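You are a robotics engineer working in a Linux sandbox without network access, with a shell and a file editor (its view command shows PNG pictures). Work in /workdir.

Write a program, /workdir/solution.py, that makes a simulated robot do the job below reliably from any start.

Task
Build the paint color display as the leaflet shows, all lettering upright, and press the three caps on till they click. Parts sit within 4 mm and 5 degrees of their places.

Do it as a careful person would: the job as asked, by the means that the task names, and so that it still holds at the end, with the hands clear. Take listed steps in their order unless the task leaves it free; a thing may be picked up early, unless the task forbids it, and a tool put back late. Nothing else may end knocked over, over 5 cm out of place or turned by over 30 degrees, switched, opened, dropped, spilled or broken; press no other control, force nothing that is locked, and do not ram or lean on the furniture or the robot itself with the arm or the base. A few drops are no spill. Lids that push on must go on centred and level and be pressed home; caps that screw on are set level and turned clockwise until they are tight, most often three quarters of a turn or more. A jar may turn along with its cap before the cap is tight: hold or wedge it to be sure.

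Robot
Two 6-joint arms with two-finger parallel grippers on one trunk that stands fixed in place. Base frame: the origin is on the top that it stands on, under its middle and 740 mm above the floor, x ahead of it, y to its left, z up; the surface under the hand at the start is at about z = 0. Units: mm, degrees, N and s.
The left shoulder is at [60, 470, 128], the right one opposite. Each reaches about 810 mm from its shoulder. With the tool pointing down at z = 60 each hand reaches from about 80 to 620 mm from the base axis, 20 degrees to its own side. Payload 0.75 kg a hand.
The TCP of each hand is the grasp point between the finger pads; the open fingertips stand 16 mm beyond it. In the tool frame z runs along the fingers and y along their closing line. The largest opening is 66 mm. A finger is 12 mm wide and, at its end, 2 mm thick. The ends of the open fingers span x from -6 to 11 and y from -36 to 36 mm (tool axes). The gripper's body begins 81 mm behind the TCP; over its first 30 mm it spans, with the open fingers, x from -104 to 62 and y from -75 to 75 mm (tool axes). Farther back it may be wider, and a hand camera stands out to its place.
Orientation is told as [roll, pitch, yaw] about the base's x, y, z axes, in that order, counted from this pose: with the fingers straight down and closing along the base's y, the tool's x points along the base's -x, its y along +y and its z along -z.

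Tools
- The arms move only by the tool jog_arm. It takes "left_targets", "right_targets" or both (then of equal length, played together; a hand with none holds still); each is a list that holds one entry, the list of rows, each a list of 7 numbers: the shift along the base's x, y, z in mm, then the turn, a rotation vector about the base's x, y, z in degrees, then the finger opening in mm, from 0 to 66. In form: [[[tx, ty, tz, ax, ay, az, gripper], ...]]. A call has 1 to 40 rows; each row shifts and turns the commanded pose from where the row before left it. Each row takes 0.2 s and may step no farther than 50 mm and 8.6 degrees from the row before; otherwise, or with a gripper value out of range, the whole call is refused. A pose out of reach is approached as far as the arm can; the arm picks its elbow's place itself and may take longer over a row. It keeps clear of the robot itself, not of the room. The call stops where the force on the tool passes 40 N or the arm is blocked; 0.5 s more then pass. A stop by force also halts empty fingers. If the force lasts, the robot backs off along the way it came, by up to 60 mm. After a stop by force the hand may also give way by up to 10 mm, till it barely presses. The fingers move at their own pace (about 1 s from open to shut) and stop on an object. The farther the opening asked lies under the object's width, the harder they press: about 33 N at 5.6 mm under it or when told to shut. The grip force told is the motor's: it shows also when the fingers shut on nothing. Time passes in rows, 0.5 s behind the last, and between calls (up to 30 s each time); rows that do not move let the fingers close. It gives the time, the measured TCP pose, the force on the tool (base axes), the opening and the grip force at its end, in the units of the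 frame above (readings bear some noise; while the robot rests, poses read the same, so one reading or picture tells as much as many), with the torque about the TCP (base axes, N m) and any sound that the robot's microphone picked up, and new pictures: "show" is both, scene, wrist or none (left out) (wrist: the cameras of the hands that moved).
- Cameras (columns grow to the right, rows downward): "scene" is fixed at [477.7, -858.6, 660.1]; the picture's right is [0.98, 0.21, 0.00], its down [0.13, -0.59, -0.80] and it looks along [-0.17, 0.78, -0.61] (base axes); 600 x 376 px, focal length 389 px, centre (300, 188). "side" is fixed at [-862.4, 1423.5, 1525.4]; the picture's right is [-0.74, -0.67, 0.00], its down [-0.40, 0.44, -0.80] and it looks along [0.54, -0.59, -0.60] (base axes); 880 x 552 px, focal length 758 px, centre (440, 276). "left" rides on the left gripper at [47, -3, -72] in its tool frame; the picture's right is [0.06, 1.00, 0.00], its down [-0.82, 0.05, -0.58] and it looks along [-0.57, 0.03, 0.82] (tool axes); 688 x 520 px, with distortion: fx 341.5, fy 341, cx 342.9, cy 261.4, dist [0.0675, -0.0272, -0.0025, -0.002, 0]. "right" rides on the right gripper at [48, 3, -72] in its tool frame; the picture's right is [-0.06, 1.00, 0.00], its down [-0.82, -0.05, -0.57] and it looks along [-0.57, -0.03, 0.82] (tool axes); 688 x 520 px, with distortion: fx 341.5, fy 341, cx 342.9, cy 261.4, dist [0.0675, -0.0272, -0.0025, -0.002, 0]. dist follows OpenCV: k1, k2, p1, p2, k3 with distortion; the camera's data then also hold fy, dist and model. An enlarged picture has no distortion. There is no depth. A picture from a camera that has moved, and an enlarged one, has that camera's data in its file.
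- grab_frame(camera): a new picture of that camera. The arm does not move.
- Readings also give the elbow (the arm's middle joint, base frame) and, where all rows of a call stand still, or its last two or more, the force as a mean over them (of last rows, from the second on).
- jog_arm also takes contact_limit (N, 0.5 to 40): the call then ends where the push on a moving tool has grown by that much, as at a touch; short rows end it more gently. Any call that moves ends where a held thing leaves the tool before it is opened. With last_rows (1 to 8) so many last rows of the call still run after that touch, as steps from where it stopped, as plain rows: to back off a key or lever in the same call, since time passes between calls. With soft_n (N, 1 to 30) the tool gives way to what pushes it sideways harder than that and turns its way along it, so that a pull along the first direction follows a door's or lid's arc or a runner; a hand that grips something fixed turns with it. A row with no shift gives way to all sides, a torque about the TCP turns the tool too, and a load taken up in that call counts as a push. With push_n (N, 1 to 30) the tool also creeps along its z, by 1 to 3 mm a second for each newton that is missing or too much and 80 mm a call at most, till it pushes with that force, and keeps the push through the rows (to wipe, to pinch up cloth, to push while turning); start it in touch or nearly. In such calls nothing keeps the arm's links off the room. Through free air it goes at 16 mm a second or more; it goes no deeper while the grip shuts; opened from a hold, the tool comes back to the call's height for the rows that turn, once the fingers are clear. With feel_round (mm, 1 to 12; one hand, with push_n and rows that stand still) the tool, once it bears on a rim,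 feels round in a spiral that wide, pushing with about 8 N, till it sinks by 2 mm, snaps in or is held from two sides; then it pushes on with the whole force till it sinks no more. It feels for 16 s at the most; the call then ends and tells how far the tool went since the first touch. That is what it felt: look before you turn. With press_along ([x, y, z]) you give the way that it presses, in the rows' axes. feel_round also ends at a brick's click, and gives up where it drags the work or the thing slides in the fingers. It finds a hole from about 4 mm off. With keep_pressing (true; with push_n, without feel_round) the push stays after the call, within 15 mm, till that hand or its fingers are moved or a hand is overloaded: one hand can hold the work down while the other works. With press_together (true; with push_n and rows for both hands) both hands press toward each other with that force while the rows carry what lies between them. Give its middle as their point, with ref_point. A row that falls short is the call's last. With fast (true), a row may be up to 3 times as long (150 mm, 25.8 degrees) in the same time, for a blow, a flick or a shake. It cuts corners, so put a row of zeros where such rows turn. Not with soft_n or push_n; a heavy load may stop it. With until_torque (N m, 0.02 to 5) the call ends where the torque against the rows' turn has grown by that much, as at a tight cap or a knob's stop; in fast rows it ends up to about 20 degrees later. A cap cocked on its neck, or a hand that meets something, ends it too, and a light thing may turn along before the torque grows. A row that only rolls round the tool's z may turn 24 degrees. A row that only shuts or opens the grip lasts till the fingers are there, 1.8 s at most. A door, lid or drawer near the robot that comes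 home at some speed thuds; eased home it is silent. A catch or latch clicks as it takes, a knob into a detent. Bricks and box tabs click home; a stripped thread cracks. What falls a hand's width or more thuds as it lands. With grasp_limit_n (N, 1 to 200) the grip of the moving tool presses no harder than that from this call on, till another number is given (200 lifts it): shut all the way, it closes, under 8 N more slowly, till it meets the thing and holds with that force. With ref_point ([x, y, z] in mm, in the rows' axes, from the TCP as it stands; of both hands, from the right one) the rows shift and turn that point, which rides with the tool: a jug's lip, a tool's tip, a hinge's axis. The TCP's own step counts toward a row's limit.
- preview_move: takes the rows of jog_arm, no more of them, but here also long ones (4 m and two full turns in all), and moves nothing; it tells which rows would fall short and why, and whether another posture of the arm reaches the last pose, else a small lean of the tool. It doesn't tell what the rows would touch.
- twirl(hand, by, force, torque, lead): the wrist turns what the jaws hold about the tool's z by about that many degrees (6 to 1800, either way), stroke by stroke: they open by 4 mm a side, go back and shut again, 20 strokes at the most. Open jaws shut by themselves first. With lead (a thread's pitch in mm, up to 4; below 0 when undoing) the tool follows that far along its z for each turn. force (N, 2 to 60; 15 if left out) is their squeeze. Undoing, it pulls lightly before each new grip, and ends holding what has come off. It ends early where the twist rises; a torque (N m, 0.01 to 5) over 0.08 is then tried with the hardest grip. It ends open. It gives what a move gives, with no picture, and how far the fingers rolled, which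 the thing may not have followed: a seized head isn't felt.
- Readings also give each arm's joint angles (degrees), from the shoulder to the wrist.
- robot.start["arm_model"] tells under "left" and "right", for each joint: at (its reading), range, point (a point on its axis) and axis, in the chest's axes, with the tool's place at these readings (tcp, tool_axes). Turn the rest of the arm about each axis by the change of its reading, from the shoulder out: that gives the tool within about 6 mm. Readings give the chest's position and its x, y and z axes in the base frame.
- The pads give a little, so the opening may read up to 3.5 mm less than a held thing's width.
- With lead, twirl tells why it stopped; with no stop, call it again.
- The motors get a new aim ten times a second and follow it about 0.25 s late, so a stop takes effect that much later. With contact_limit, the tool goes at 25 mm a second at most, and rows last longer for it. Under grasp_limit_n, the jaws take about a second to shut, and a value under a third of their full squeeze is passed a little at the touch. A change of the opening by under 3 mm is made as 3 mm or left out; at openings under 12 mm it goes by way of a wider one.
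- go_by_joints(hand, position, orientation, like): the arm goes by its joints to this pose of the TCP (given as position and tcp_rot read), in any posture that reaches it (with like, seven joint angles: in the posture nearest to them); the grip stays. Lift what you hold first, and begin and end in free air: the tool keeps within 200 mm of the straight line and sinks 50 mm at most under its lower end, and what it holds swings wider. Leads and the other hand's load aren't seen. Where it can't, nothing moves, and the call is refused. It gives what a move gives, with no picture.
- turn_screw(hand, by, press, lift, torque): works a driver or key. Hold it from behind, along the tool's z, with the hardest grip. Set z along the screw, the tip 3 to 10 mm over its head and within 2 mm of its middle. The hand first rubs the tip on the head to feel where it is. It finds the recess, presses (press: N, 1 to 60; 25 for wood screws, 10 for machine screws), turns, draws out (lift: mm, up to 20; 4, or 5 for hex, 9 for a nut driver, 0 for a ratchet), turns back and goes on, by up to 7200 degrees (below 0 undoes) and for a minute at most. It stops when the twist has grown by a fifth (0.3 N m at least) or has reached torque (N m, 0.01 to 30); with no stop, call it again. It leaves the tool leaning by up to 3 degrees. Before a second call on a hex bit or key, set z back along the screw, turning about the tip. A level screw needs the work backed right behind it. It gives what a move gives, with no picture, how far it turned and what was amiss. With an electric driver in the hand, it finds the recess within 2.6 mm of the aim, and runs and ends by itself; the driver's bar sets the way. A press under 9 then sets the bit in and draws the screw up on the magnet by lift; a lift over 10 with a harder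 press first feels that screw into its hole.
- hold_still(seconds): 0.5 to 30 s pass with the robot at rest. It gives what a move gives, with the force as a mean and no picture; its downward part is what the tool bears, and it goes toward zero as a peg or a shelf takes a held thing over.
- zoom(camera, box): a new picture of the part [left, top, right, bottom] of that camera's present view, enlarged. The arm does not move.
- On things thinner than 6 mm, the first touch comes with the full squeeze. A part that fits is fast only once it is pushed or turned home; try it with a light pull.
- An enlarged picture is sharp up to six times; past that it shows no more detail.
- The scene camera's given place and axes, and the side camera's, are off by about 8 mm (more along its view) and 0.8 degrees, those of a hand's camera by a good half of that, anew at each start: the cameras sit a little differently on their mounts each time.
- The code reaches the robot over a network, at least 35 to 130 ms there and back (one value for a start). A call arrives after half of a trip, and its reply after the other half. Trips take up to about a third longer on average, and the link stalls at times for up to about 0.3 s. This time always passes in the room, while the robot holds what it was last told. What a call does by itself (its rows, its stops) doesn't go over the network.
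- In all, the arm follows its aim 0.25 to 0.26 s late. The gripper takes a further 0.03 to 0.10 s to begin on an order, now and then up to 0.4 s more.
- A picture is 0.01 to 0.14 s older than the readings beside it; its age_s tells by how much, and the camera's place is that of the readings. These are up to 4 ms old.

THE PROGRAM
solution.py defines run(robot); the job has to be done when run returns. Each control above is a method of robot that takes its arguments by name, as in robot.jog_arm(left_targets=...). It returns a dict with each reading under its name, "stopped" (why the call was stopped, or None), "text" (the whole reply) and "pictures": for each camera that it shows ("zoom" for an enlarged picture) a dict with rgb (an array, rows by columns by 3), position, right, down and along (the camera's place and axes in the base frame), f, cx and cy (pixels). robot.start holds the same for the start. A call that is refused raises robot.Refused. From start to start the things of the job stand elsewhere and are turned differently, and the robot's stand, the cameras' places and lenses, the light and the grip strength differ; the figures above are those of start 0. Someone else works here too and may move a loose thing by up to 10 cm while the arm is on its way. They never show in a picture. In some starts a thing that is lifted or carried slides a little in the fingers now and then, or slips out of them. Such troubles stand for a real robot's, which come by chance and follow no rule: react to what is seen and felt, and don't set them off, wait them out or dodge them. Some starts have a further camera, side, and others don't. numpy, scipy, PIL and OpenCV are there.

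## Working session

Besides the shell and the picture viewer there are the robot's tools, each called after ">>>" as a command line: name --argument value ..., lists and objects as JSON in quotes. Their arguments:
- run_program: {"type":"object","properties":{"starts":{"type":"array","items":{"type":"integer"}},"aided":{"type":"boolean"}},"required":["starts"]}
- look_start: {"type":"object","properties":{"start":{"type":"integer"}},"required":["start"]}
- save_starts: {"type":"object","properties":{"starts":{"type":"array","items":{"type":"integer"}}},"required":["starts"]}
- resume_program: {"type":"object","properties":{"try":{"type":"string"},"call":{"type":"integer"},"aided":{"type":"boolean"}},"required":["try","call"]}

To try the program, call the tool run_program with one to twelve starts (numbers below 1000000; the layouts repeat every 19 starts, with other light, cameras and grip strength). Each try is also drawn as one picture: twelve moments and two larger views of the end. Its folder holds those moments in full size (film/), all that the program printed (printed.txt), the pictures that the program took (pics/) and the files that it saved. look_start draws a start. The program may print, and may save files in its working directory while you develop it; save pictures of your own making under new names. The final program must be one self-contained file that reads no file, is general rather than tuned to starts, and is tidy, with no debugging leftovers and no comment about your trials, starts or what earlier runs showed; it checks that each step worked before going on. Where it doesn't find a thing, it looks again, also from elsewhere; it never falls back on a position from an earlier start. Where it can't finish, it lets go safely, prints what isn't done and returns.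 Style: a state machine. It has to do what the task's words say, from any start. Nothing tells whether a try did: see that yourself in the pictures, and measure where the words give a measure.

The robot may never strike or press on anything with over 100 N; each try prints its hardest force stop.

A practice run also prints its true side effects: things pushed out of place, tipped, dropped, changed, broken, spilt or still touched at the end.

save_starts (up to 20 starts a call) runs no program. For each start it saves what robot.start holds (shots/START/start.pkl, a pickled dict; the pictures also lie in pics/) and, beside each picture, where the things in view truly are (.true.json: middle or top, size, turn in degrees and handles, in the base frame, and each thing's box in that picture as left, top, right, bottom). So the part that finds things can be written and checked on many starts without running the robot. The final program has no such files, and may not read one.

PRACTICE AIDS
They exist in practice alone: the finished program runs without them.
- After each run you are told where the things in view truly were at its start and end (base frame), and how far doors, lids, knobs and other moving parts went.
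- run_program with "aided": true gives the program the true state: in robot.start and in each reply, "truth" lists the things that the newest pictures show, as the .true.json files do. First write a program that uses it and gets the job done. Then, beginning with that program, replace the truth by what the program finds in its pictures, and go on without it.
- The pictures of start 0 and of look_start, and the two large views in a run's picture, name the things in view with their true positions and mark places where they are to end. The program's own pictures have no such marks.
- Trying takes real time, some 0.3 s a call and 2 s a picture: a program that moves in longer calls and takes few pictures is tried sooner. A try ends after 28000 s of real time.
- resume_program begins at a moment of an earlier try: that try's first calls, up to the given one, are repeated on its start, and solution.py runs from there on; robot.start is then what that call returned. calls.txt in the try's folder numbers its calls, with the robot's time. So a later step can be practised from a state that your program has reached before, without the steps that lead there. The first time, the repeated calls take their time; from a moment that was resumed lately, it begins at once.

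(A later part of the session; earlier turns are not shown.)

```bash
cd /workdir; cat src/30_shapes.py src/40_belief.py
```

```text
# ---------------------------------------------------------------------------- shapes of the things

class Shape:
    """A thing's boxes, its straight edges, and the point clouds of its round pieces."""

    def __init__(self, size):
        self.size = np.array(size, float)
        self.spans, self.slanted, self.edges, self.rounds = [], [], [], []
        self.mark = None

    def boxes(self):
        return Boxes.join([Boxes.of(*self.spans), *self.slanted])

    def skin(self):
        """Points spread over the surface, with normals as long as the area that each stands for."""
        rng, boxes, count = np.random.default_rng(0), self.mark or self.boxes, 240
        areas = 4 * boxes.half.prod(1)[:, None] / boxes.half
        k, face = np.divmod(rng.choice(areas.size, count, p=areas.ravel() / areas.sum()), 3)
        normals = np.eye(3)[face] * (1 if self.mark else rng.choice([-1, 1], (count, 1)))
        points = np.where(normals, normals, rng.uniform(-1, 1, (count, 3))) * np.maximum(boxes.half[k] - 0.5, 0)
        points, normals = ((boxes.axes[k] @ v[..., None])[..., 0] for v in (points, normals))
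        if not self.edges:
            normals = unit(points)
            points = normals * (self.size / 2 - 1)
        return boxes.centre[k] + points, normals * 2 * areas.sum() / count

    def solid(self, *span):
        self.spans.append(span)
        return self

    def edge(self, start, end, normal, other_normal, bevel=0.0, doubt=0.1):
        self.edges.append(np.r_[start, end, normal, other_normal, bevel, doubt])
        return self

    def block(self, *span, bevel=0.0, foot_doubt=0.5):
        """A box with its twelve edges; shadows make the ones at its foot less certain."""
        ends = np.reshape(span, (3, 2)).astype(float)
        for along, i, j in itertools.product(range(3), (0, 1), (0, 1)):
            a, b = (along + 1) % 3, (along + 2) % 3
            start, end = ends[:, 0].copy(), ends[:, 1].copy()
            start[a] = end[a] = ends[a, i]
            start[b] = end[b] = ends[b, j]
            self.edge(start, end, np.eye(3)[a] * (2 * i - 1), np.eye(3)[b] * (2 * j - 1), bevel,
                      foot_doubt if end[2] == ends[2, 0] else 0.1)
        return self.solid(*span)

    def rim(self, corners, normal=Z, doubt=0.5):
        for start, end in zip(corners, np.roll(corners, -1, 0)):
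            self.edge(start, end, normal, normal, 0.0, doubt)
        return self

    def slot(self, x, y, z, length, width):
        return self.rim(np.array([(x + a * length / 2, y + b * width / 2, z)
                                  for a, b in ((-1, -1), (1, -1), (1, 1), (-1, 1))]))

    def lathe(self, profile):
        """A convex piece turned about z from (radius, z) pairs."""
        angles = np.arange(32) * np.pi / 16
        self.rounds.append(np.array([(r * np.cos(a), r * np.sin(a), z) for r, z in profile for a in angles]))
        return self

    def outline(self, eye, pitch):
        """Points, about `pitch` apart, on the edges that face the eye.

        Each row holds the point, the edge's direction, the way out of the silhouette (zero on
        an inner edge), the edge's number and its doubt in mm.
        """
        rows = []
        for number, edge in enumerate(self.edges):
            start, end, n1, n2 = edge[:12].reshape(4, 3)
            sight = unit(eye - (start + end) / 2)
            facing = (n1 @ sight > 0.03, n2 @ sight > 0.03)
            if not any(facing):
                continue
            along, out, inset = unit(end - start), np.zeros(3), (n1 + n2) / 2
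            if not all(facing):
                out = unit(np.cross(along, sight))
                out *= np.sign(out @ inset)
                inset = n2 if out @ n1 > out @ n2 else n1
            count = int(np.clip(np.linalg.norm(end - start) / pitch, 1, 40))
            points = start + np.outer((np.arange(count) + 1) / (count + 1), end - start) - inset * edge[12]
            rows.append(np.c_[points, np.tile(np.r_[along, out, number, edge[13]], (count, 1))])
        for number, cloud in enumerate(self.rounds):
            sight = unit(cloud.mean(0) - eye)
            across = np.linalg.svd(sight[None])[2][1:]
            flat = (cloud - eye) @ across.T / ((cloud - eye) @ sight)[:, None] * 1000
            hull = cloud[cv2.convexHull(flat.astype(np.float32), returnPoints=False).ravel()]
            hull = np.vstack([hull, hull[:1]])
            way = np.r_[0, np.cumsum(np.linalg.norm(np.diff(hull @ across.T, axis=0), axis=1))]
            count = int(np.clip(2 * way[-1] / pitch, 16, 48))
            stations = (np.arange(count)[:, None] + [0.2, 0.5, 0.8]) * way[-1] / count
            before, points, after = np.array([np.interp(stations, way, c) for c in hull.T]).transpose(2, 1, 0)
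            along = unit((after - before) @ across.T @ across)
            out = np.cross(along, sight)
            out *= np.sign(((points - cloud.mean(0)) * out).sum(1))[:, None]
            numbers = len(self.edges) + 4 * number + np.arange(count) * 4 // count
            rows.append(np.c_[points, along, out, numbers, np.full(count, 0.15)])
        return np.vstack(rows) if rows else np.zeros((0, 11))


# Origins lie in the middle of each thing, with x along its length and z up.
POST_PITCH, POST_ROW, SLOT_ROW, SLOT_DEPTH, PLINTH_TOP = 100.0, 14.0, -32.0, 10.0, 17.0
TENON, POST_BODY, PIN = 24.0, 130.0, 22.0
POST_FOOT = TENON - 88.0
POST_TOP = POST_FOOT + POST_BODY
HOLDER_PITCH, HOLDER_ROW, HOLDER_TOP = 66.0, 24.0, 14.4
TRAY_SLOTS = [(108.0 * i, 42.0 * j) for i in (-0.5, 0.5) for j in (-1.5, -0.5, 0.5, 1.5)]
TRAY_FLOOR = 6.0
SHEET, PLAN_HEIGHT = turn(X * 60 * DEG), 43.5


def plank_shape(length, thickness, height):
    return Shape((length, thickness, height)).block(
        -length / 2, length / 2, -thickness / 2, thickness / 2, -height / 2, height / 2, bevel=0.8, foot_doubt=0.3)


def plinth_shape():
    shape = Shape((270, 100, 34)).block(-135, 135, -50, 50, -17, 17, foot_doubt=1.0)
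    for k in (-1, 0, 1):
        shape.slot(k * POST_PITCH, POST_ROW, 16.2, 18.6, 12.6)
    return shape.slot(0, SLOT_ROW, 16.2, 122, 9.6)


def holder_shape():
    shape = Shape((190, 100, 2 * HOLDER_TOP)).block(-95, 95, -50, 50, -HOLDER_TOP, HOLDER_TOP, foot_doubt=1.0)
    return shape.slot(0, -28, HOLDER_TOP - 0.8, 122, 9.6)


def tray_shape():
    shape = Shape((220, 164, 16)).block(-110, 110, -82, 82, -8, 8, foot_doubt=1.0)
    for x, y in TRAY_SLOTS:
        shape.slot(x, y, 7.2, 90.4, 11.2)
    return shape


def post_shape():
    shape = Shape((24, 22, 176))
    shape.block(-12, 12, -11, -5.7, POST_FOOT, POST_TOP, foot_doubt=0.3)
    shape.block(-12, 12, 5.7, 11, POST_FOOT, POST_TOP, foot_doubt=0.3)
    shape.solid(-5.5, 5.5, -5.7, 5.7, POST_FOOT, POST_TOP)
    shape.block(-9, 9, -6, 6, -88, POST_FOOT)
    shape.solid(-3.5, 3.5, -3.5, 3.5, POST_TOP, 88)
    return shape.lathe([(4, POST_TOP), (4, 82), (3, 86), (1.5, 88)])


def rail_shape():
    return Shape((240, 28, 12)).block(-120, 120, -14, 14, -6, 6, foot_doubt=0.3)


def cap_shape():
    dome = [(11.5 * np.cos(a), 11.5 * np.sin(a)) for a in np.arange(0, 90, 10) * DEG]
    return Shape((23, 23, 23)).solid(-10, 10, -10, 10, -11.5, 11.5).lathe(
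        [(7.5, -11.5), (10, -7), (11.2, -3)] + dome)


def leaflet_shape():
    """The sheet on its easel, from the middle of its dark plan view, by which it is found."""
    shape = Shape((138, 25, 44))
    for x0, x1, y0, y1 in ((-336, 84, -44.7, 257.3), (-69, 69, -25.2, 25.2)):
        corners = apply(SHEET, [(x0, y0, 0), (x1, y0, 0), (x1, y1, 0), (x0, y1, 0)])
        shape.rim(corners, SHEET[:3, 2], doubt=1.0)
    shape.solid(-336, 84, -18, 168, -PLAN_HEIGHT, 4 - PLAN_HEIGHT)
    for z in np.arange(0, 201, 40):
        shape.solid(-326, 74, z * 0.577 + 6, 163, z - 40, z)
    shape.slanted.append(Boxes.of((-336, 84, -44.7, 257.3, -4, -0.5)).at(SHEET))
    shape.mark = Boxes.of((-69, 69, -25.2, 25.2, -0.1, 0.1)).at(SHEET)
    return shape


def fingers_shape():
    """The edges of the open fingers that stand out in their own hand's picture."""
    shape = Shape((12, 66, 60))
    for mirror, (start, end) in itertools.product(((1, 1, 1), (1, -1, 1)), (
            ((-3.77, 33.34, 14), (-19.9, 37.92, -30)), ((-2, 33.44, 16.56), (6.5, 33.44, 16.56)),
            ((7.71, 34.33, 14), (13.32, 47.6, -15)))):
        shape.edge(np.multiply(start, mirror), np.multiply(end, mirror), X, X)
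    return shape


SHAPES = {"plinth": plinth_shape(), "holder": holder_shape(), "tray": tray_shape(), "leaflet": leaflet_shape(),
          "post": post_shape(), "rail": rail_shape(), "cap": cap_shape(), "fingers": fingers_shape(),
          "slat": plank_shape(88, 10, 32), "sign": plank_shape(120, 8, 32)}
# ---------------------------------------------------------------------------- belief

class Frame:
    """A pose relative to a parent frame, with its six places in the filter's state."""

    def __init__(self, name, parent, local, index, kind=None):
        self.name, self.parent, self.local, self.index, self.kind = name, parent, local, index, kind
        self.shape = SHAPES.get(kind)
        self.known = False


class Belief:
    """A Kalman filter over the errors of arms and cameras and the poses of the things.

    A parent is None (the table), a hand's name (its tool) or another frame.  Each joint is off
    by a fixed offset, a sag under its load, and a drift that fades as the arm moves on.
    """

    OFFSET = np.array([1.2, 1.2, 1.2, 3.5, 3.0, 3.0]) * DEG
    SAG = np.array([0.0, 0.3, 0.3, 0.4, 0.4, 0.0]) * DEG
    DRIFT = np.array([0.08, 0.08, 0.1, 0.2, 0.2, 0.2]) * DEG

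    def __init__(self, start):
        self.P = np.zeros((0, 0))
        self.things, self.base, self.camera, self.mount, self.fingers = [], {}, {}, {}, {}
        self.error, self.error_index, self.joints, self.opening = {}, {}, {}, {}
        for hand in HANDS:
            tool = read_tool(start, hand)
            self.joints[hand], self.opening[hand] = read_joints(start, hand), start[hand + "_gripper_width"]
            self.error[hand] = np.zeros((3, 6))
            self.error_index[hand] = self._extend(np.diag(np.r_[self.OFFSET, self.SAG, self.DRIFT] ** 2))
            self.base[hand] = self._frame(hand, None, shift(SHOULDER[hand]), spread(1.5, 0.15))
            self.mount[hand] = inv(tool) @ read_camera(start["pictures"][hand])
            self.camera[hand] = self._frame(hand, hand, self.mount[hand], spread([3.5, 3.5, 7], 0.4))
            self.fingers[hand] = self._frame(hand, hand, np.eye(4), spread(0.3, 0.15), "fingers")
        for name, picture in start["pictures"].items():
            if name in ("scene", "side"):
                self.camera[name] = self._frame(name, None, read_camera(picture), spread([8, 8, 16], 0.8))

    def _extend(self, covariance):
        index = slice(len(self.P), len(self.P) + len(covariance))
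        self.P = np.pad(self.P, (0, len(covariance)))
        self.P[index, index] = covariance
        return index

    def _frame(self, name, parent, local, covariance, kind=None):
        return Frame(name, parent, local, self._extend(covariance), kind)

    def add(self, name, kind):
        self.things.append(self._frame(name, None, np.eye(4), spread(1.0, 1.0), kind))
        return self.things[-1]

    def take_joints(self, hand, q):
        """Takes new joint readings; the drift of each joint fades with the way gone."""
        way = abs(q - self.joints[hand])
        keep = np.exp(-(way + 0.3 * way.max()) / 0.6 - 0.002)
        index = np.arange(len(self.P))[self.error_index[hand]][12:]
        self.error[hand][2] *= keep
        self.P[index] *= keep[:, None]
        self.P[:, index] *= keep
        self.P[index, index] += (1 - keep ** 2) * self.DRIFT ** 2
        self.joints[hand] = q

    @staticmethod
    def _loads(hand, q):
        _, _, tool, axes, points = links(hand, q)
        levers = np.cross(apply(tool, Z * -100) - points, -Z)
        return (levers * axes).sum(1) / [1, 400, 300, 100, 100, 1]

    def joint_error(self, hand, q):
        offset, sag, drift = self.error[hand]
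        return offset + sag * self._loads(hand, q) + drift

    def true_links(self, hand, q=None):
        """As links(), with the errors known so far."""
        q = self.joints[hand] if q is None else q
        B = self.base[hand].local @ shift(-SHOULDER[hand])
        upper, fore, tool, axes, points = links(hand, q + self.joint_error(hand, q))
        return B @ upper, B @ fore, B @ tool, axes @ B[:3, :3].T, apply(B, points)

    def tool(self, hand, q=None):
        return self.true_links(hand, q)[2]

    def joints_for(self, hand, T):
        """The joint readings at which the tool truly has the pose T, or None."""
        q = inverse(hand, shift(SHOULDER[hand]) @ inv(self.base[hand].local) @ T)
        return None if q is None else q - self.joint_error(hand, q - self.error[hand][0])

    def where(self, frame):
        if frame is None:
            return np.eye(4)
        return self.tool(frame) if frame in HANDS else self.where(frame.parent) @ frame.local

    def _jacobian(self, frame):
        """How the state moves a frame, as a twist in the table's axes."""
        if frame is None:
            return np.zeros((6, len(self.P)))
        if frame in HANDS:
            axes, points = self.true_links(frame)[3:]
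            columns = np.c_[np.cross(points, axes), axes].T
            J = self._jacobian(self.base[frame])
            J[:, self.error_index[frame]] = np.c_[columns, columns * self._loads(frame, self.joints[frame]), columns]
            return J
        J = self._jacobian(frame.parent)
        J[:, frame.index] = adjoint(self.where(frame))
        return J

    def relative(self, frame, origin):
        """A frame's pose seen from another, and how the state moves it along its own axes."""
        T = self.where(frame)
        return inv(self.where(origin)) @ T, adjoint(inv(T)) @ (self._jacobian(frame) - self._jacobian(origin))

    def doubt(self, frame, origin):
        J = self.relative(frame, origin)[1]
        return J @ self.P @ J.T

    def put(self, thing, parent, local, covariance):
        """Forgets what was known of a thing and gives it a new pose."""
        self.P[thing.index] = self.P[:, thing.index] = 0
        self.P[thing.index, thing.index] = covariance
        thing.parent, thing.local, thing.known = parent, local, True

    def attach(self, thing, parent):
        """Lets a thing move with another parent from now on."""
        local, J = self.relative(thing, parent)
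        self.P[thing.index] = J @ self.P
        self.P[:, thing.index] = self.P @ J.T
        thing.parent, thing.local = parent, local

    def loosen(self, thing, covariance):
        self.P[thing.index, thing.index] += covariance

    def correct(self, frame, origin, seen, information):
        """Takes in a fit: `seen` is the best relative pose given the prior and a picture."""
        for _ in range(3):
            T, J = self.relative(frame, origin)
            PJ = self.P @ J.T
            self._step(PJ @ np.linalg.solve(J @ PJ, untwist(inv(T) @ seen)))
        self.P -= PJ @ np.linalg.solve(information @ J @ PJ + np.eye(6), information) @ PJ.T
        self.P = (self.P + self.P.T) / 2

    def _step(self, dx):
        for hand in HANDS:
            self.error[hand] += dx[self.error_index[hand]].reshape(3, 6)
        for frame in [*self.base.values(), *self.camera.values(), *self.fingers.values(), *self.things]:
            frame.local = frame.local @ twist(dx[frame.index])

    def arm_boxes(self, hand, q=None, opening=None):
        upper, fore, tool = self.true_links(hand, q)[:3]
        gripper = gripper_boxes(self.opening[hand] if opening is None else opening)
        return Boxes.join([UPPER_BOX.at(upper), FORE_BOX.at(fore), gripper.at(tool)])

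    def thing_boxes(self, without=()):
        return Boxes.join(thing.shape.boxes.at(self.where(thing))
                          for thing in self.things if thing.known and thing not in without)

    def screens(self, camera, thing):
        """All that may hide a thing from a camera."""
        if thing.kind == "fingers":
            return Boxes.of()
        arms = [finger_boxes(self.opening[hand]).at(self.tool(hand)) if hand == camera
                else self.arm_boxes(hand) for hand in HANDS]
        return Boxes.join([self.thing_boxes([thing]), MAST, ARM_FEET, *arms])
```

```bash
cd /workdir; cat src/50_vision.py src/55_finding.py src/57_eyes.py
```

```text
# ---------------------------------------------------------------------------- fitting edges

class View:
    """A picture, freed of distortion."""

    def __init__(self, camera, picture):
        self.camera, self.f = camera, picture["f"]
        self.centre = np.array([picture["cx"], picture["cy"]])
        self.rgb = np.ascontiguousarray(picture["rgb"])
        self.size = np.array(self.rgb.shape[1::-1])
        self.valid = np.ones(self.rgb.shape[:2], np.uint8)
        if picture.get("dist") is not None:
            K = np.array([[self.f, 0, self.centre[0]], [0, self.f, self.centre[1]], [0, 0, 1]])
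            lens = K.copy()
            lens[1, 1] = picture.get("fy", self.f)
            dist = np.asarray(picture["dist"], float)
            self.rgb, self.valid = (cv2.undistort(image, lens, dist, None, K) for image in (self.rgb, self.valid))
        self.valid = cv2.erode(self.valid, np.ones((7, 7)), borderValue=0) > 0
        self.tones = cv2.GaussianBlur(np.sqrt(self.rgb.astype(np.float32) + 8), (0, 0), 0.7)
        red, green, blue = cv2.split(np.log(cv2.GaussianBlur(self.rgb.astype(np.float32), (0, 0), 1.0) + 4))
        self.tints = cv2.merge([red - green, blue - green, (red + green + blue) / 3])

    def pixels(self, points):
        """Where points, given in the camera's frame, lie in the picture."""
        return points[..., :2] / np.maximum(points[..., 2:], 1.0) * self.f + self.centre

    def rays(self, pixels):
        flat = (np.asarray(pixels, float) - self.centre) / self.f
        return np.concatenate([flat, np.ones(flat.shape[:-1] + (1,))], -1)

    def read(self, image, pixels):
        """The image's values at the nearest pixels."""
        u, v = np.moveaxis(np.clip(pixels + 0.5, 0, self.size - 1).astype(int), -1, 0)
        return image[v, u]

    def steps(self, pixels, normals, reach, count):
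        """The strongest steps of colour along each normal: their offsets and strengths."""
        across, along = np.arange(-reach - 2, reach + 3), np.arange(-2, 3) * 1.2
        grid = (pixels[:, None, None] + across[:, None, None] * normals[:, None, None]
                + along[:, None] * (normals[:, None, None, ::-1] * [1, -1]))
        grid = grid.reshape(len(pixels), -1, 2).astype(np.float32)
        profile = cv2.remap(self.tones, grid, None, cv2.INTER_LINEAR, borderMode=cv2.BORDER_REPLICATE)
        profile = profile.reshape(len(pixels), len(across), len(along), 3).mean(2)
        slope = np.linalg.norm(profile[:, 2:] - profile[:, :-2], axis=2)
        before, here, after = slope[:, :-2], slope[:, 1:-1], slope[:, 2:]
        peaks = np.where((here >= before) & (here > after), here, 0)
        exact = np.clip((before - after) / np.minimum(2 * (before - 2 * here + after), -1e-6), -0.5, 0.5)
        best = np.argsort(-peaks, 1)[:, :count]
        return best - reach + np.take_along_axis(exact, best, 1), np.take_along_axis(peaks, best, 1)


class Fit:
    """Fits a thing's edges to a view.  Poses are those of the thing in the camera's frame."""

    def __init__(self, scan, thing):
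        belief, view = scan.belief, scan.view
        self.belief, self.view, self.thing, self.mask = belief, view, thing, scan.mask(thing)
        self.camera = belief.camera[view.camera]
        self.expected = belief.relative(thing, self.camera)[0]
        self.prior = belief.doubt(thing, self.camera)
        self.screens = belief.screens(view.camera, thing).at(inv(belief.where(self.camera))).grown(0.5)
        self.pose, self.information, self.support, self.count, self.shown = self.expected, None, 0.0, 0, 1.0

    def _sample(self):
        """Lays points on the visible edges, with their normals in the picture and the Jacobian."""
        view, T, shape = self.view, self.pose, self.thing.shape
        scale = view.f / max(np.linalg.norm(T[:3, 3]), 80.0)
        eye = inv(T)[:3, 3]
        rows = shape.outline(eye, max(5 / scale, 2.0))
        points = apply(T, rows[:, :3])
        pixels = view.pixels(points)
        keep = (points[:, 2] > 25) & view.read(view.valid, pixels)
        if keep.any():
            keep[keep] = ~(self.screens.hide(np.zeros(3), points[keep], 2.5)
                           | shape.boxes.grown(-0.9).hide(eye, rows[keep, :3]) & bool(shape.edges))
        tangents = view.pixels(points + 0.1 * rows[:, 3:6] @ T[:3, :3].T) - pixels
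        keep &= np.linalg.norm(tangents, axis=1) > 0.025 * scale
        rows, points, self.pixels = rows[keep], points[keep], pixels[keep]
        self.normals = unit(tangents[keep])[:, ::-1] * [1, -1]
        slope = np.c_[self.normals, -(self.normals * points[:, :2]).sum(1) / points[:, 2]]
        slope = (slope * view.f / points[:, 2:]) @ T[:3, :3]
        self.J = np.c_[slope, np.cross(rows[:, :3], slope)]
        self.outward = np.sign((slope * rows[:, 6:9]).sum(1))
        self.edge = rows[:, 9].astype(int)
        self.bias = np.hypot(0.25, rows[:, 10] * view.f / points[:, 2])
        self.count = len(rows)
        return self.count >= 10

    def _likeness(self, offsets):
        """How well the colours on both sides of each step suit the edge, from 0 to 1."""
        sides = offsets[..., None] + [-4, -2, 2, 4]
        own = self.view.read(self.mask, self.pixels[:, None, None] + sides[..., None] * self.normals[:, None, None])
        before, after, outward = own[..., :2].mean(2), own[..., 2:].mean(2), self.outward[:, None]
        return np.where(outward, np.maximum(outward * (before - after), 0), np.minimum(before, after))

    def _search(self, covariance, starts, rng):
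        """Moves the pose to where most edge points meet a step, trying from many starts."""
        extent = np.sqrt(((self.J @ covariance) * self.J).sum(1))
        reach = int(np.clip(3 * np.percentile(extent, 92) + 3, 4, 90))
        offsets, strength = self.view.steps(self.pixels, self.normals, reach, 3 if reach < 12 else 6)
        clear = np.clip((strength - 0.12) / 0.5, 0, 1) ** 0.7 * (0.8 + 0.2 * np.minimum(strength / 3, 1))
        worth = clear * (0.35 + 0.65 * self._likeness(offsets))
        x = rng.multivariate_normal(np.zeros(6), covariance, starts, method="cholesky") * 1.2
        x[0] = 0
        stiffness, pull = np.linalg.inv(self.prior), untwist(inv(self.pose) @ self.expected)
        share = np.bincount(self.edge)[self.edge]
        outer = (self.J[:, :, None] * self.J[:, None]).reshape(-1, 36)
        for width in np.geomspace(max(reach / 6, 1.2), 0.7, 7):
            miss = offsets[None] - (x @ self.J.T)[..., None]
            match = worth / (1 + miss ** 2 / (width ** 2 + 2 * self.bias[:, None] ** 2)) ** 2
            choice = match.argmax(2)[..., None]
            match, miss = (np.take_along_axis(a, choice, 2)[..., 0] for a in (match, miss))
            weight = match / (0.3 * width ** 2 + 0.5 * share * self.bias ** 2)
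            information = (weight @ outer).reshape(-1, 6, 6)
            force = (weight * miss) @ self.J + (pull - x) @ stiffness
            x += np.linalg.solve(information + stiffness, force[..., None])[..., 0]
        score = (match / np.sqrt(share)).sum(1) - 0.25 * (((x - pull) @ stiffness) * (x - pull)).sum(1)
        best = score.argmax()
        self.pose, self.information = self.pose @ twist(x[best]), information[best]
        self.miss = miss[best]
        self.match = (clear / (1 + (offsets - (self.J @ x[best])[:, None]) ** 2
                               / (0.8 + 2 * self.bias[:, None] ** 2)) ** 2).max(1)
        self.support = self.match.mean()

    def vagueness(self):
        """By how many pixels the thing's edges may be off; None if they are out of sight."""
        return np.median(np.sqrt(((self.J @ self.prior) * self.J).sum(1))) if self._sample() else None

    def run(self, start=None):
        """Searches round the expected pose, or near a given one; returns the edges' support."""
        rng, covariance = np.random.default_rng(0), self.prior
        if start is not None:
            sight = np.r_[unit(inv(start)[:3, 3]), 0, 0, 0]
            near = spread(1.5 + 0.025 * self.thing.shape.size, 3.0) + np.outer(sight, sight) * 15 ** 2
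            gain = near @ np.linalg.inv(near + self.prior)
            self.pose, covariance = start @ twist(gain @ untwist(inv(start) @ self.expected)), near - gain @ near
        for starts, narrowing in ((120, 1.0), (30, 0.1), (10, 0.01), (1, 1e-4)):
            if not self._sample():
                self.support = 0.0
                break
            self._search((covariance + covariance.T) * narrowing / 2 + spread(1e-3, 1e-3), starts, rng)
        return self.support

    @property
    def surprise(self):
        """How far the fit lies from the expected pose, in standard deviations."""
        x = untwist(inv(self.expected) @ self.pose)
        return np.sqrt(x @ np.linalg.solve(self.prior, x))

    @property
    def merit(self):
        return self.support * np.sqrt(self.count) - 0.1 * self.surprise ** 2

    def accept(self):
        self.belief.correct(self.thing, self.camera, self.pose, self.information)
# ---------------------------------------------------------------------------- finding things by colour

# Log ratios red/green and blue/green and log brightness, against the table's: means, deviations.
COLOURS = {"table": (0.0, 0.0, -0.1, 0.022, 0.025, 0.25), "red": (0.72, 0.06, -0.7, 0.17, 0.05, 0.35),
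           "black": (-0.07, 0.16, -1.1, 0.05, 0.08, 0.35), "orange": (0.5, -0.58, -0.45, 0.07, 0.11, 0.35),
           "blue": (-0.43, 0.4, -0.45, 0.12, 0.08, 0.35), "yellow": (0.1, -0.78, -0.3, 0.05, 0.16, 0.35),
           "green": (-0.38, -0.28, -0.5, 0.1, 0.07, 0.35), "white": (-0.07, 0.11, 0.2, 0.025, 0.03, 0.3),
           "pink": (0.28, 0.21, -0.05, 0.06, 0.045, 0.35), "cream": (-0.01, -0.095, 0.05, 0.022, 0.033, 0.33),
           "pale": (0.09, -0.135, -0.05, 0.025, 0.03, 0.27), "dark": (0.19, -0.1, -0.75, 0.08, 0.12, 0.33)}
PAINT = {"leaflet": ["dark"], "tray": ["pale", "cream"], "holder": ["pale", "cream"], "plinth": ["dark"],
         "post": ["dark"], "rail": ["dark"], "sign": ["cream"], "cap": ["white"], "fingers": ["black"]}

# The ways in which each kind can rest on the table, and how closely it then keeps to them.
FLAT = turn(X * 90 * DEG)
RESTS = {"leaflet": [shift(Z * PLAN_HEIGHT)], "tray": [shift(Z * 8)], "holder": [shift(Z * HOLDER_TOP)],
         "plinth": [shift(Z * 17)], "rail": [shift(Z * 6)], "cap": [shift(Z * 11.5)],
         "post": [shift(Z * 88), shift(Z * 11) @ FLAT, shift(Z * 12) @ turn(Y * 90 * DEG)],
         "slat": [shift(Z * 18), shift(Z * 5) @ FLAT], "sign": [shift(Z * 20), shift(Z * 6) @ FLAT]}
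LEVEL, PROPPED = spread([60, 60, 0.3], [0.1, 0.1, 30]), spread([60, 60, 7], [3, 3, 30])
RESTING = {"slat": PROPPED, "sign": PROPPED, "post": PROPPED, "cap": spread([60, 60, 0.5], 0.1)}
SOLITARY = ("slat", "sign", "cap")
ZONE = np.array([[-20, -640], [700, 640]])


def in_own_axes(covariance, T):
    """A covariance along the axes that T is given in, turned to T's own axes."""
    A = adjoint(pose(T[:3, :3].T))
    return A @ covariance @ A.T


def table_tint(belief, view):
    """The most common tint where a view should show the table; None if it shows too little."""
    grid = np.c_[np.random.default_rng(0).uniform([0, -600], [520, 600], (6000, 2)), np.zeros(6000)]
    points = apply(inv(belief.where(belief.camera[view.camera])), grid)
    pixels = view.pixels(points)
    seen = view.read(view.tints, pixels[(points[:, 2] > 30) & view.read(view.valid, pixels)])
    if len(seen) < 300:
        return None
    seen = seen[seen[:, 2] > np.percentile(seen[:, 2], 75) - 0.4]
    tint = np.median(seen, 0)
    for width in (0.06, 0.04, 0.03):
        near = np.linalg.norm(seen[:, :2] - tint[:2], axis=1) < width
        tint = np.median(seen[near], 0) if near.any() else tint
    return tint


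class Scan:
    """A view's pixels, sorted by colour."""

    def __init__(self, belief, view, table):
        self.belief, self.view = belief, view
        tints = view.tints - table.astype(np.float32)
        costs = [((tints - model[:3]) / model[3:]) ** 2 @ np.ones(3, np.float32) + 2 * np.log(model[3:]).sum()
                 for model in np.array(list(COLOURS.values()), np.float32)]
        self.labels = np.argmin(costs, 0)
        self.blind = self._mask(["black"]) | ~view.valid

    @property
    def eye(self):
        return self.belief.where(self.belief.camera[self.view.camera])

    def _mask(self, colours):
        return np.isin(list(COLOURS), colours)[self.labels] & self.view.valid

    def mask(self, thing):
        return self._mask(PAINT.get(thing.kind, [thing.name]))

    def _cover(self, shape, poses, votes):
        """For each pose, the votes of the pixels that the shape covers, and their number."""
        points, normals = shape.skin
        poses = inv(self.eye) @ poses
        R = poses[:, :3, :3].transpose(0, 2, 1)
        points = points @ R + poses[:, None, :3, 3]
        depth = np.maximum(points[..., 2], 30)
        area = np.maximum(-((normals @ R) * points).sum(2), 0) * self.view.f ** 2 / depth ** 3
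        return (area * self.view.read(votes, self.view.pixels(points))).sum(1), area.sum(1)

    def fill(self, thing, T):
        """The share of a thing's visible surface that has its colour, and the visible share."""
        points, normals = thing.shape.skin
        points = apply(T, points)
        area = np.maximum((unit(self.eye[:3, 3] - points) * (normals @ T[:3, :3].T)).sum(1), 0)
        pixels = self.view.pixels(apply(inv(self.eye), points))
        coloured = self.view.read(self.mask(thing), pixels)
        shown = (coloured | ~self.view.read(self.blind, pixels)) & ~self.belief.screens(
            self.view.camera, thing).hide(self.eye[:3, 3], points, 3.0)
        return area @ (coloured & shown) / (area @ shown + 1e-9), area @ shown / area.sum()

    def candidates(self, thing):
        """Where the thing would match a patch of its colour: overlap, pose as seen and as at rest."""
        rng, eye, found = np.random.default_rng(0), self.eye[:3, 3], []
        screens = self.belief.screens(self.view.camera, thing).grown(3)
        mask = cv2.morphologyEx(self.mask(thing).astype(np.uint8), cv2.MORPH_OPEN, np.ones((2, 2)))
        votes = np.where(mask, 1.0, 0.85 * self.blind - 1.0)
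        _, patches, stats, _ = cv2.connectedComponentsWithStats(mask)
        for patch in np.flatnonzero(stats[:, 4] > 25)[1:]:
            rays = self.view.rays(rng.choice(np.argwhere(patches == patch), 60)[:, ::-1]) @ self.eye[:3, :3].T
            for rest in RESTS[thing.kind]:
                depth = (rest[2, 3] - eye[2]) / np.minimum(rays[:, 2], -0.05)
                places = eye + rays * depth[:, None]
                places = places[((places[:, :2] > ZONE[0]) & (places[:, :2] < ZONE[1])).all(1)]
                extent = np.sort(thing.shape.size) * self.view.f / np.median(depth)
                if len(places) and stats[patch, 4] > 0.25 * extent[0] * extent[2]:
                    places = places[~screens.hide(eye, places, 8.0)]
                    if len(places) >= 6:
                        total, area, *poses = self._climb(thing, rest, places, votes, rng)
                        if total > 0.45 * max(area, stats[patch, 4] * (thing.kind in SOLITARY)):
                            found.append((total / max(area, stats[patch, 4]), *poses))
        return sorted(found, key=lambda entry: -entry[0])[:5]

    def _climb(self, thing, rest, places, votes, rng):
        """Searches place, heading and range for the most votes; gives votes, area and poses."""
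        trials = np.array([(x, y, yaw, 0) for x, y, _ in places[:25]
                           for yaw in (np.arange(12) + rng.uniform()) * 30 * DEG])
        for width in np.geomspace(0.12, 0.01, 7):
            cosine, sine = np.cos(trials[:, 2]), np.sin(trials[:, 2])
            poses = np.tile(np.eye(4), (len(trials), 1, 1))
            poses[:, :2, :2] = np.array([[cosine, -sine], [sine, cosine]]).transpose(2, 0, 1)
            poses[:, :2, 3] = trials[:, :2]
            poses = poses @ rest
            poses[:, :3, 3] += unit(self.eye[:3, 3] - poses[:, :3, 3]) * 25 * np.tanh(trials[:, 3:])
            total, area = self._cover(thing.shape, poses, votes)
            best = np.argsort(-total)[:6]
            steps = rng.normal(0, width, (120, 4)) * [*[thing.shape.size.max()] * 2, 2.0, 6.0]
            trials = np.vstack([trials[best], trials[best].repeat(20, 0) + steps * rng.integers(0, 2, (120, 4))])
        T = poses[best[0]]
        sight = T[:3, 3] - self.eye[:3, 3]
        return total[best[0]], area[best[0]], T, shift(sight * (rest[2, 3] - T[2, 3]) / sight[2]) @ T
# ---------------------------------------------------------------------------- keeping track of the things

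class Eyes:
    """Takes pictures and feeds what they show to the belief."""

    def __init__(self, robot, belief):
        self.robot, self.belief = robot, belief
        self.frames = {camera: View(camera, robot.start["pictures"][camera]) for camera in belief.camera}
        self.tables = {camera: [] for camera in belief.camera}
        for view in self.frames.values():
            self._note_table(view)

    def _note_table(self, view):
        tint = table_tint(self.belief, view)
        if tint is not None:
            self.tables[view.camera].append(tint)

    def _scan(self, view):
        tints = self.tables[view.camera] or sum(self.tables.values(), [])
        return Scan(self.belief, view, np.median(tints, 0))

    def wide(self, camera, calibrating=False):
        view = View(camera, self.robot.grab_frame(camera=camera)["pictures"][camera])
        if calibrating:
            self._note_table(view)
        scan = self._scan(view)
        if camera in HANDS and self.belief.opening[camera] > OPEN - 0.5:
            self.track(scan, self.belief.fingers[camera])
        return scan

    def close(self, camera, points, margin):
        """An enlarged view of some points with `margin` mm round them; None if they are out of view."""
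        frame = self.frames[camera]
        points = apply(inv(self.belief.where(self.belief.camera[camera])), points)
        pixels = frame.pixels(points)
        if points[:, 2].min() < 30 or not frame.read(frame.valid, pixels).any():
            return None
        pixels = np.clip(pixels, 0, frame.size)
        extent = np.ptp(pixels, axis=0) + 2 * margin * frame.f / points[:, 2].min()
        size = frame.size * np.clip((extent / frame.size).max(), 1 / 6, 1)
        corner = np.clip((pixels.min(0) + pixels.max(0) - size) / 2, 0, frame.size - size)
        box = [int(value) for value in (*corner, *(corner + size))]
        return self._scan(View(camera, self.robot.zoom(camera=camera, box=box)["pictures"]["zoom"]))

    @staticmethod
    def _started(scan, thing, seen):
        """A fit that starts from a pose which the colours suggest, and has to agree with them."""
        fit = Fit(scan, thing)
        fit.run(inv(scan.eye) @ seen)
        share, fit.shown = scan.fill(thing, scan.eye @ fit.pose)
        if share < 0.72 or fit.shown < 0.5 or fit.surprise > 5:
            fit.support = 0.0
        return fit

    def track(self, scan, thing):
        """Refines the pose of a known thing; says whether it was seen, or None if out of sight."""
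        fit = Fit(scan, thing)
        vagueness = fit.vagueness()
        if vagueness is None:
            return None
        fit.run()
        if vagueness > 8 and thing.kind != "fingers" and thing.parent is None:
            fits = [self._started(scan, thing, seen @ turn(Z * flip))
                    for _, seen, _ in scan.candidates(thing) for flip in (0, np.pi)]
            fit = max(fits + [self._started(scan, thing, scan.eye @ fit.pose)], key=lambda fit: fit.merit)
        if fit.support < 0.48 or fit.surprise > 5:
            return False
        fit.accept()
        return True

    def _best_find(self, scan, thing, near=None):
        """The best fit of a thing anywhere in a view or near a point, and its pose at rest."""
        best = (0.0, None, None)
        for (overlap, seen, rested), flip in itertools.product(scan.candidates(thing), (0, np.pi)):
            if (flip and thing.kind not in ("plinth", "holder")) or (
                    near is not None and np.linalg.norm(rested[:3, 3] - near[0]) > near[1]):
                continue
            self._rest(thing, rested @ turn(Z * flip))
            fit = self._started(scan, thing, seen @ turn(Z * flip))
            small = thing.kind in SOLITARY
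            if fit.support > (0.42 if small else 0.6) and fit.shown > (0.75 if small else 0.6):
                best = max(best, (fit.support + overlap, fit, thing.local), key=lambda entry: entry[0])
        thing.known = False
        return best[1:]

    def _rest(self, thing, T):
        self.belief.put(thing, None, T, in_own_axes(RESTING.get(thing.kind, LEVEL), T))

    def discover(self, scan, thing, near=None):
        """Searches a wide view for a thing; a small one has to stand an enlarged look as well."""
        fit, rested = self._best_find(scan, thing, near)
        if fit and thing.kind in SOLITARY:
            closer = self.close(scan.view.camera, apply(scan.eye @ fit.pose, thing.shape.skin[0]), 25)
            fit, rested = self._best_find(closer, thing, (rested[:3, 3], 40)) if closer else (None, None)
        if fit:
            self._rest(thing, rested)
            fit.accept()
        return bool(fit)

    def study(self, camera):
        """Tracks the known things in a wide view and searches it for the others."""
        scan, things = self.wide(camera, calibrating=True), self.belief.things
        waiting = [thing for thing in things if thing.known and thing.parent not in HANDS]
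        for _ in range(2):
            waiting = [thing for thing in waiting if self.track(scan, thing) is False]
        for thing in things:
            if not thing.known and thing.kind != "post":
                if self.discover(scan, thing) and thing.kind == "holder":
                    self._stock(thing)

    def _stock(self, holder):
        """Expects the posts in their holder."""
        posts = [thing for thing in self.belief.things if thing.kind == "post"]
        for k, post in enumerate(posts):
            self.belief.put(post, holder, shift([(k - 1) * HOLDER_PITCH, HOLDER_ROW, 93 - HOLDER_TOP]),
                            spread([0.7, 0.7, 0.3], [0.5, 0.5, 1.0]))
```

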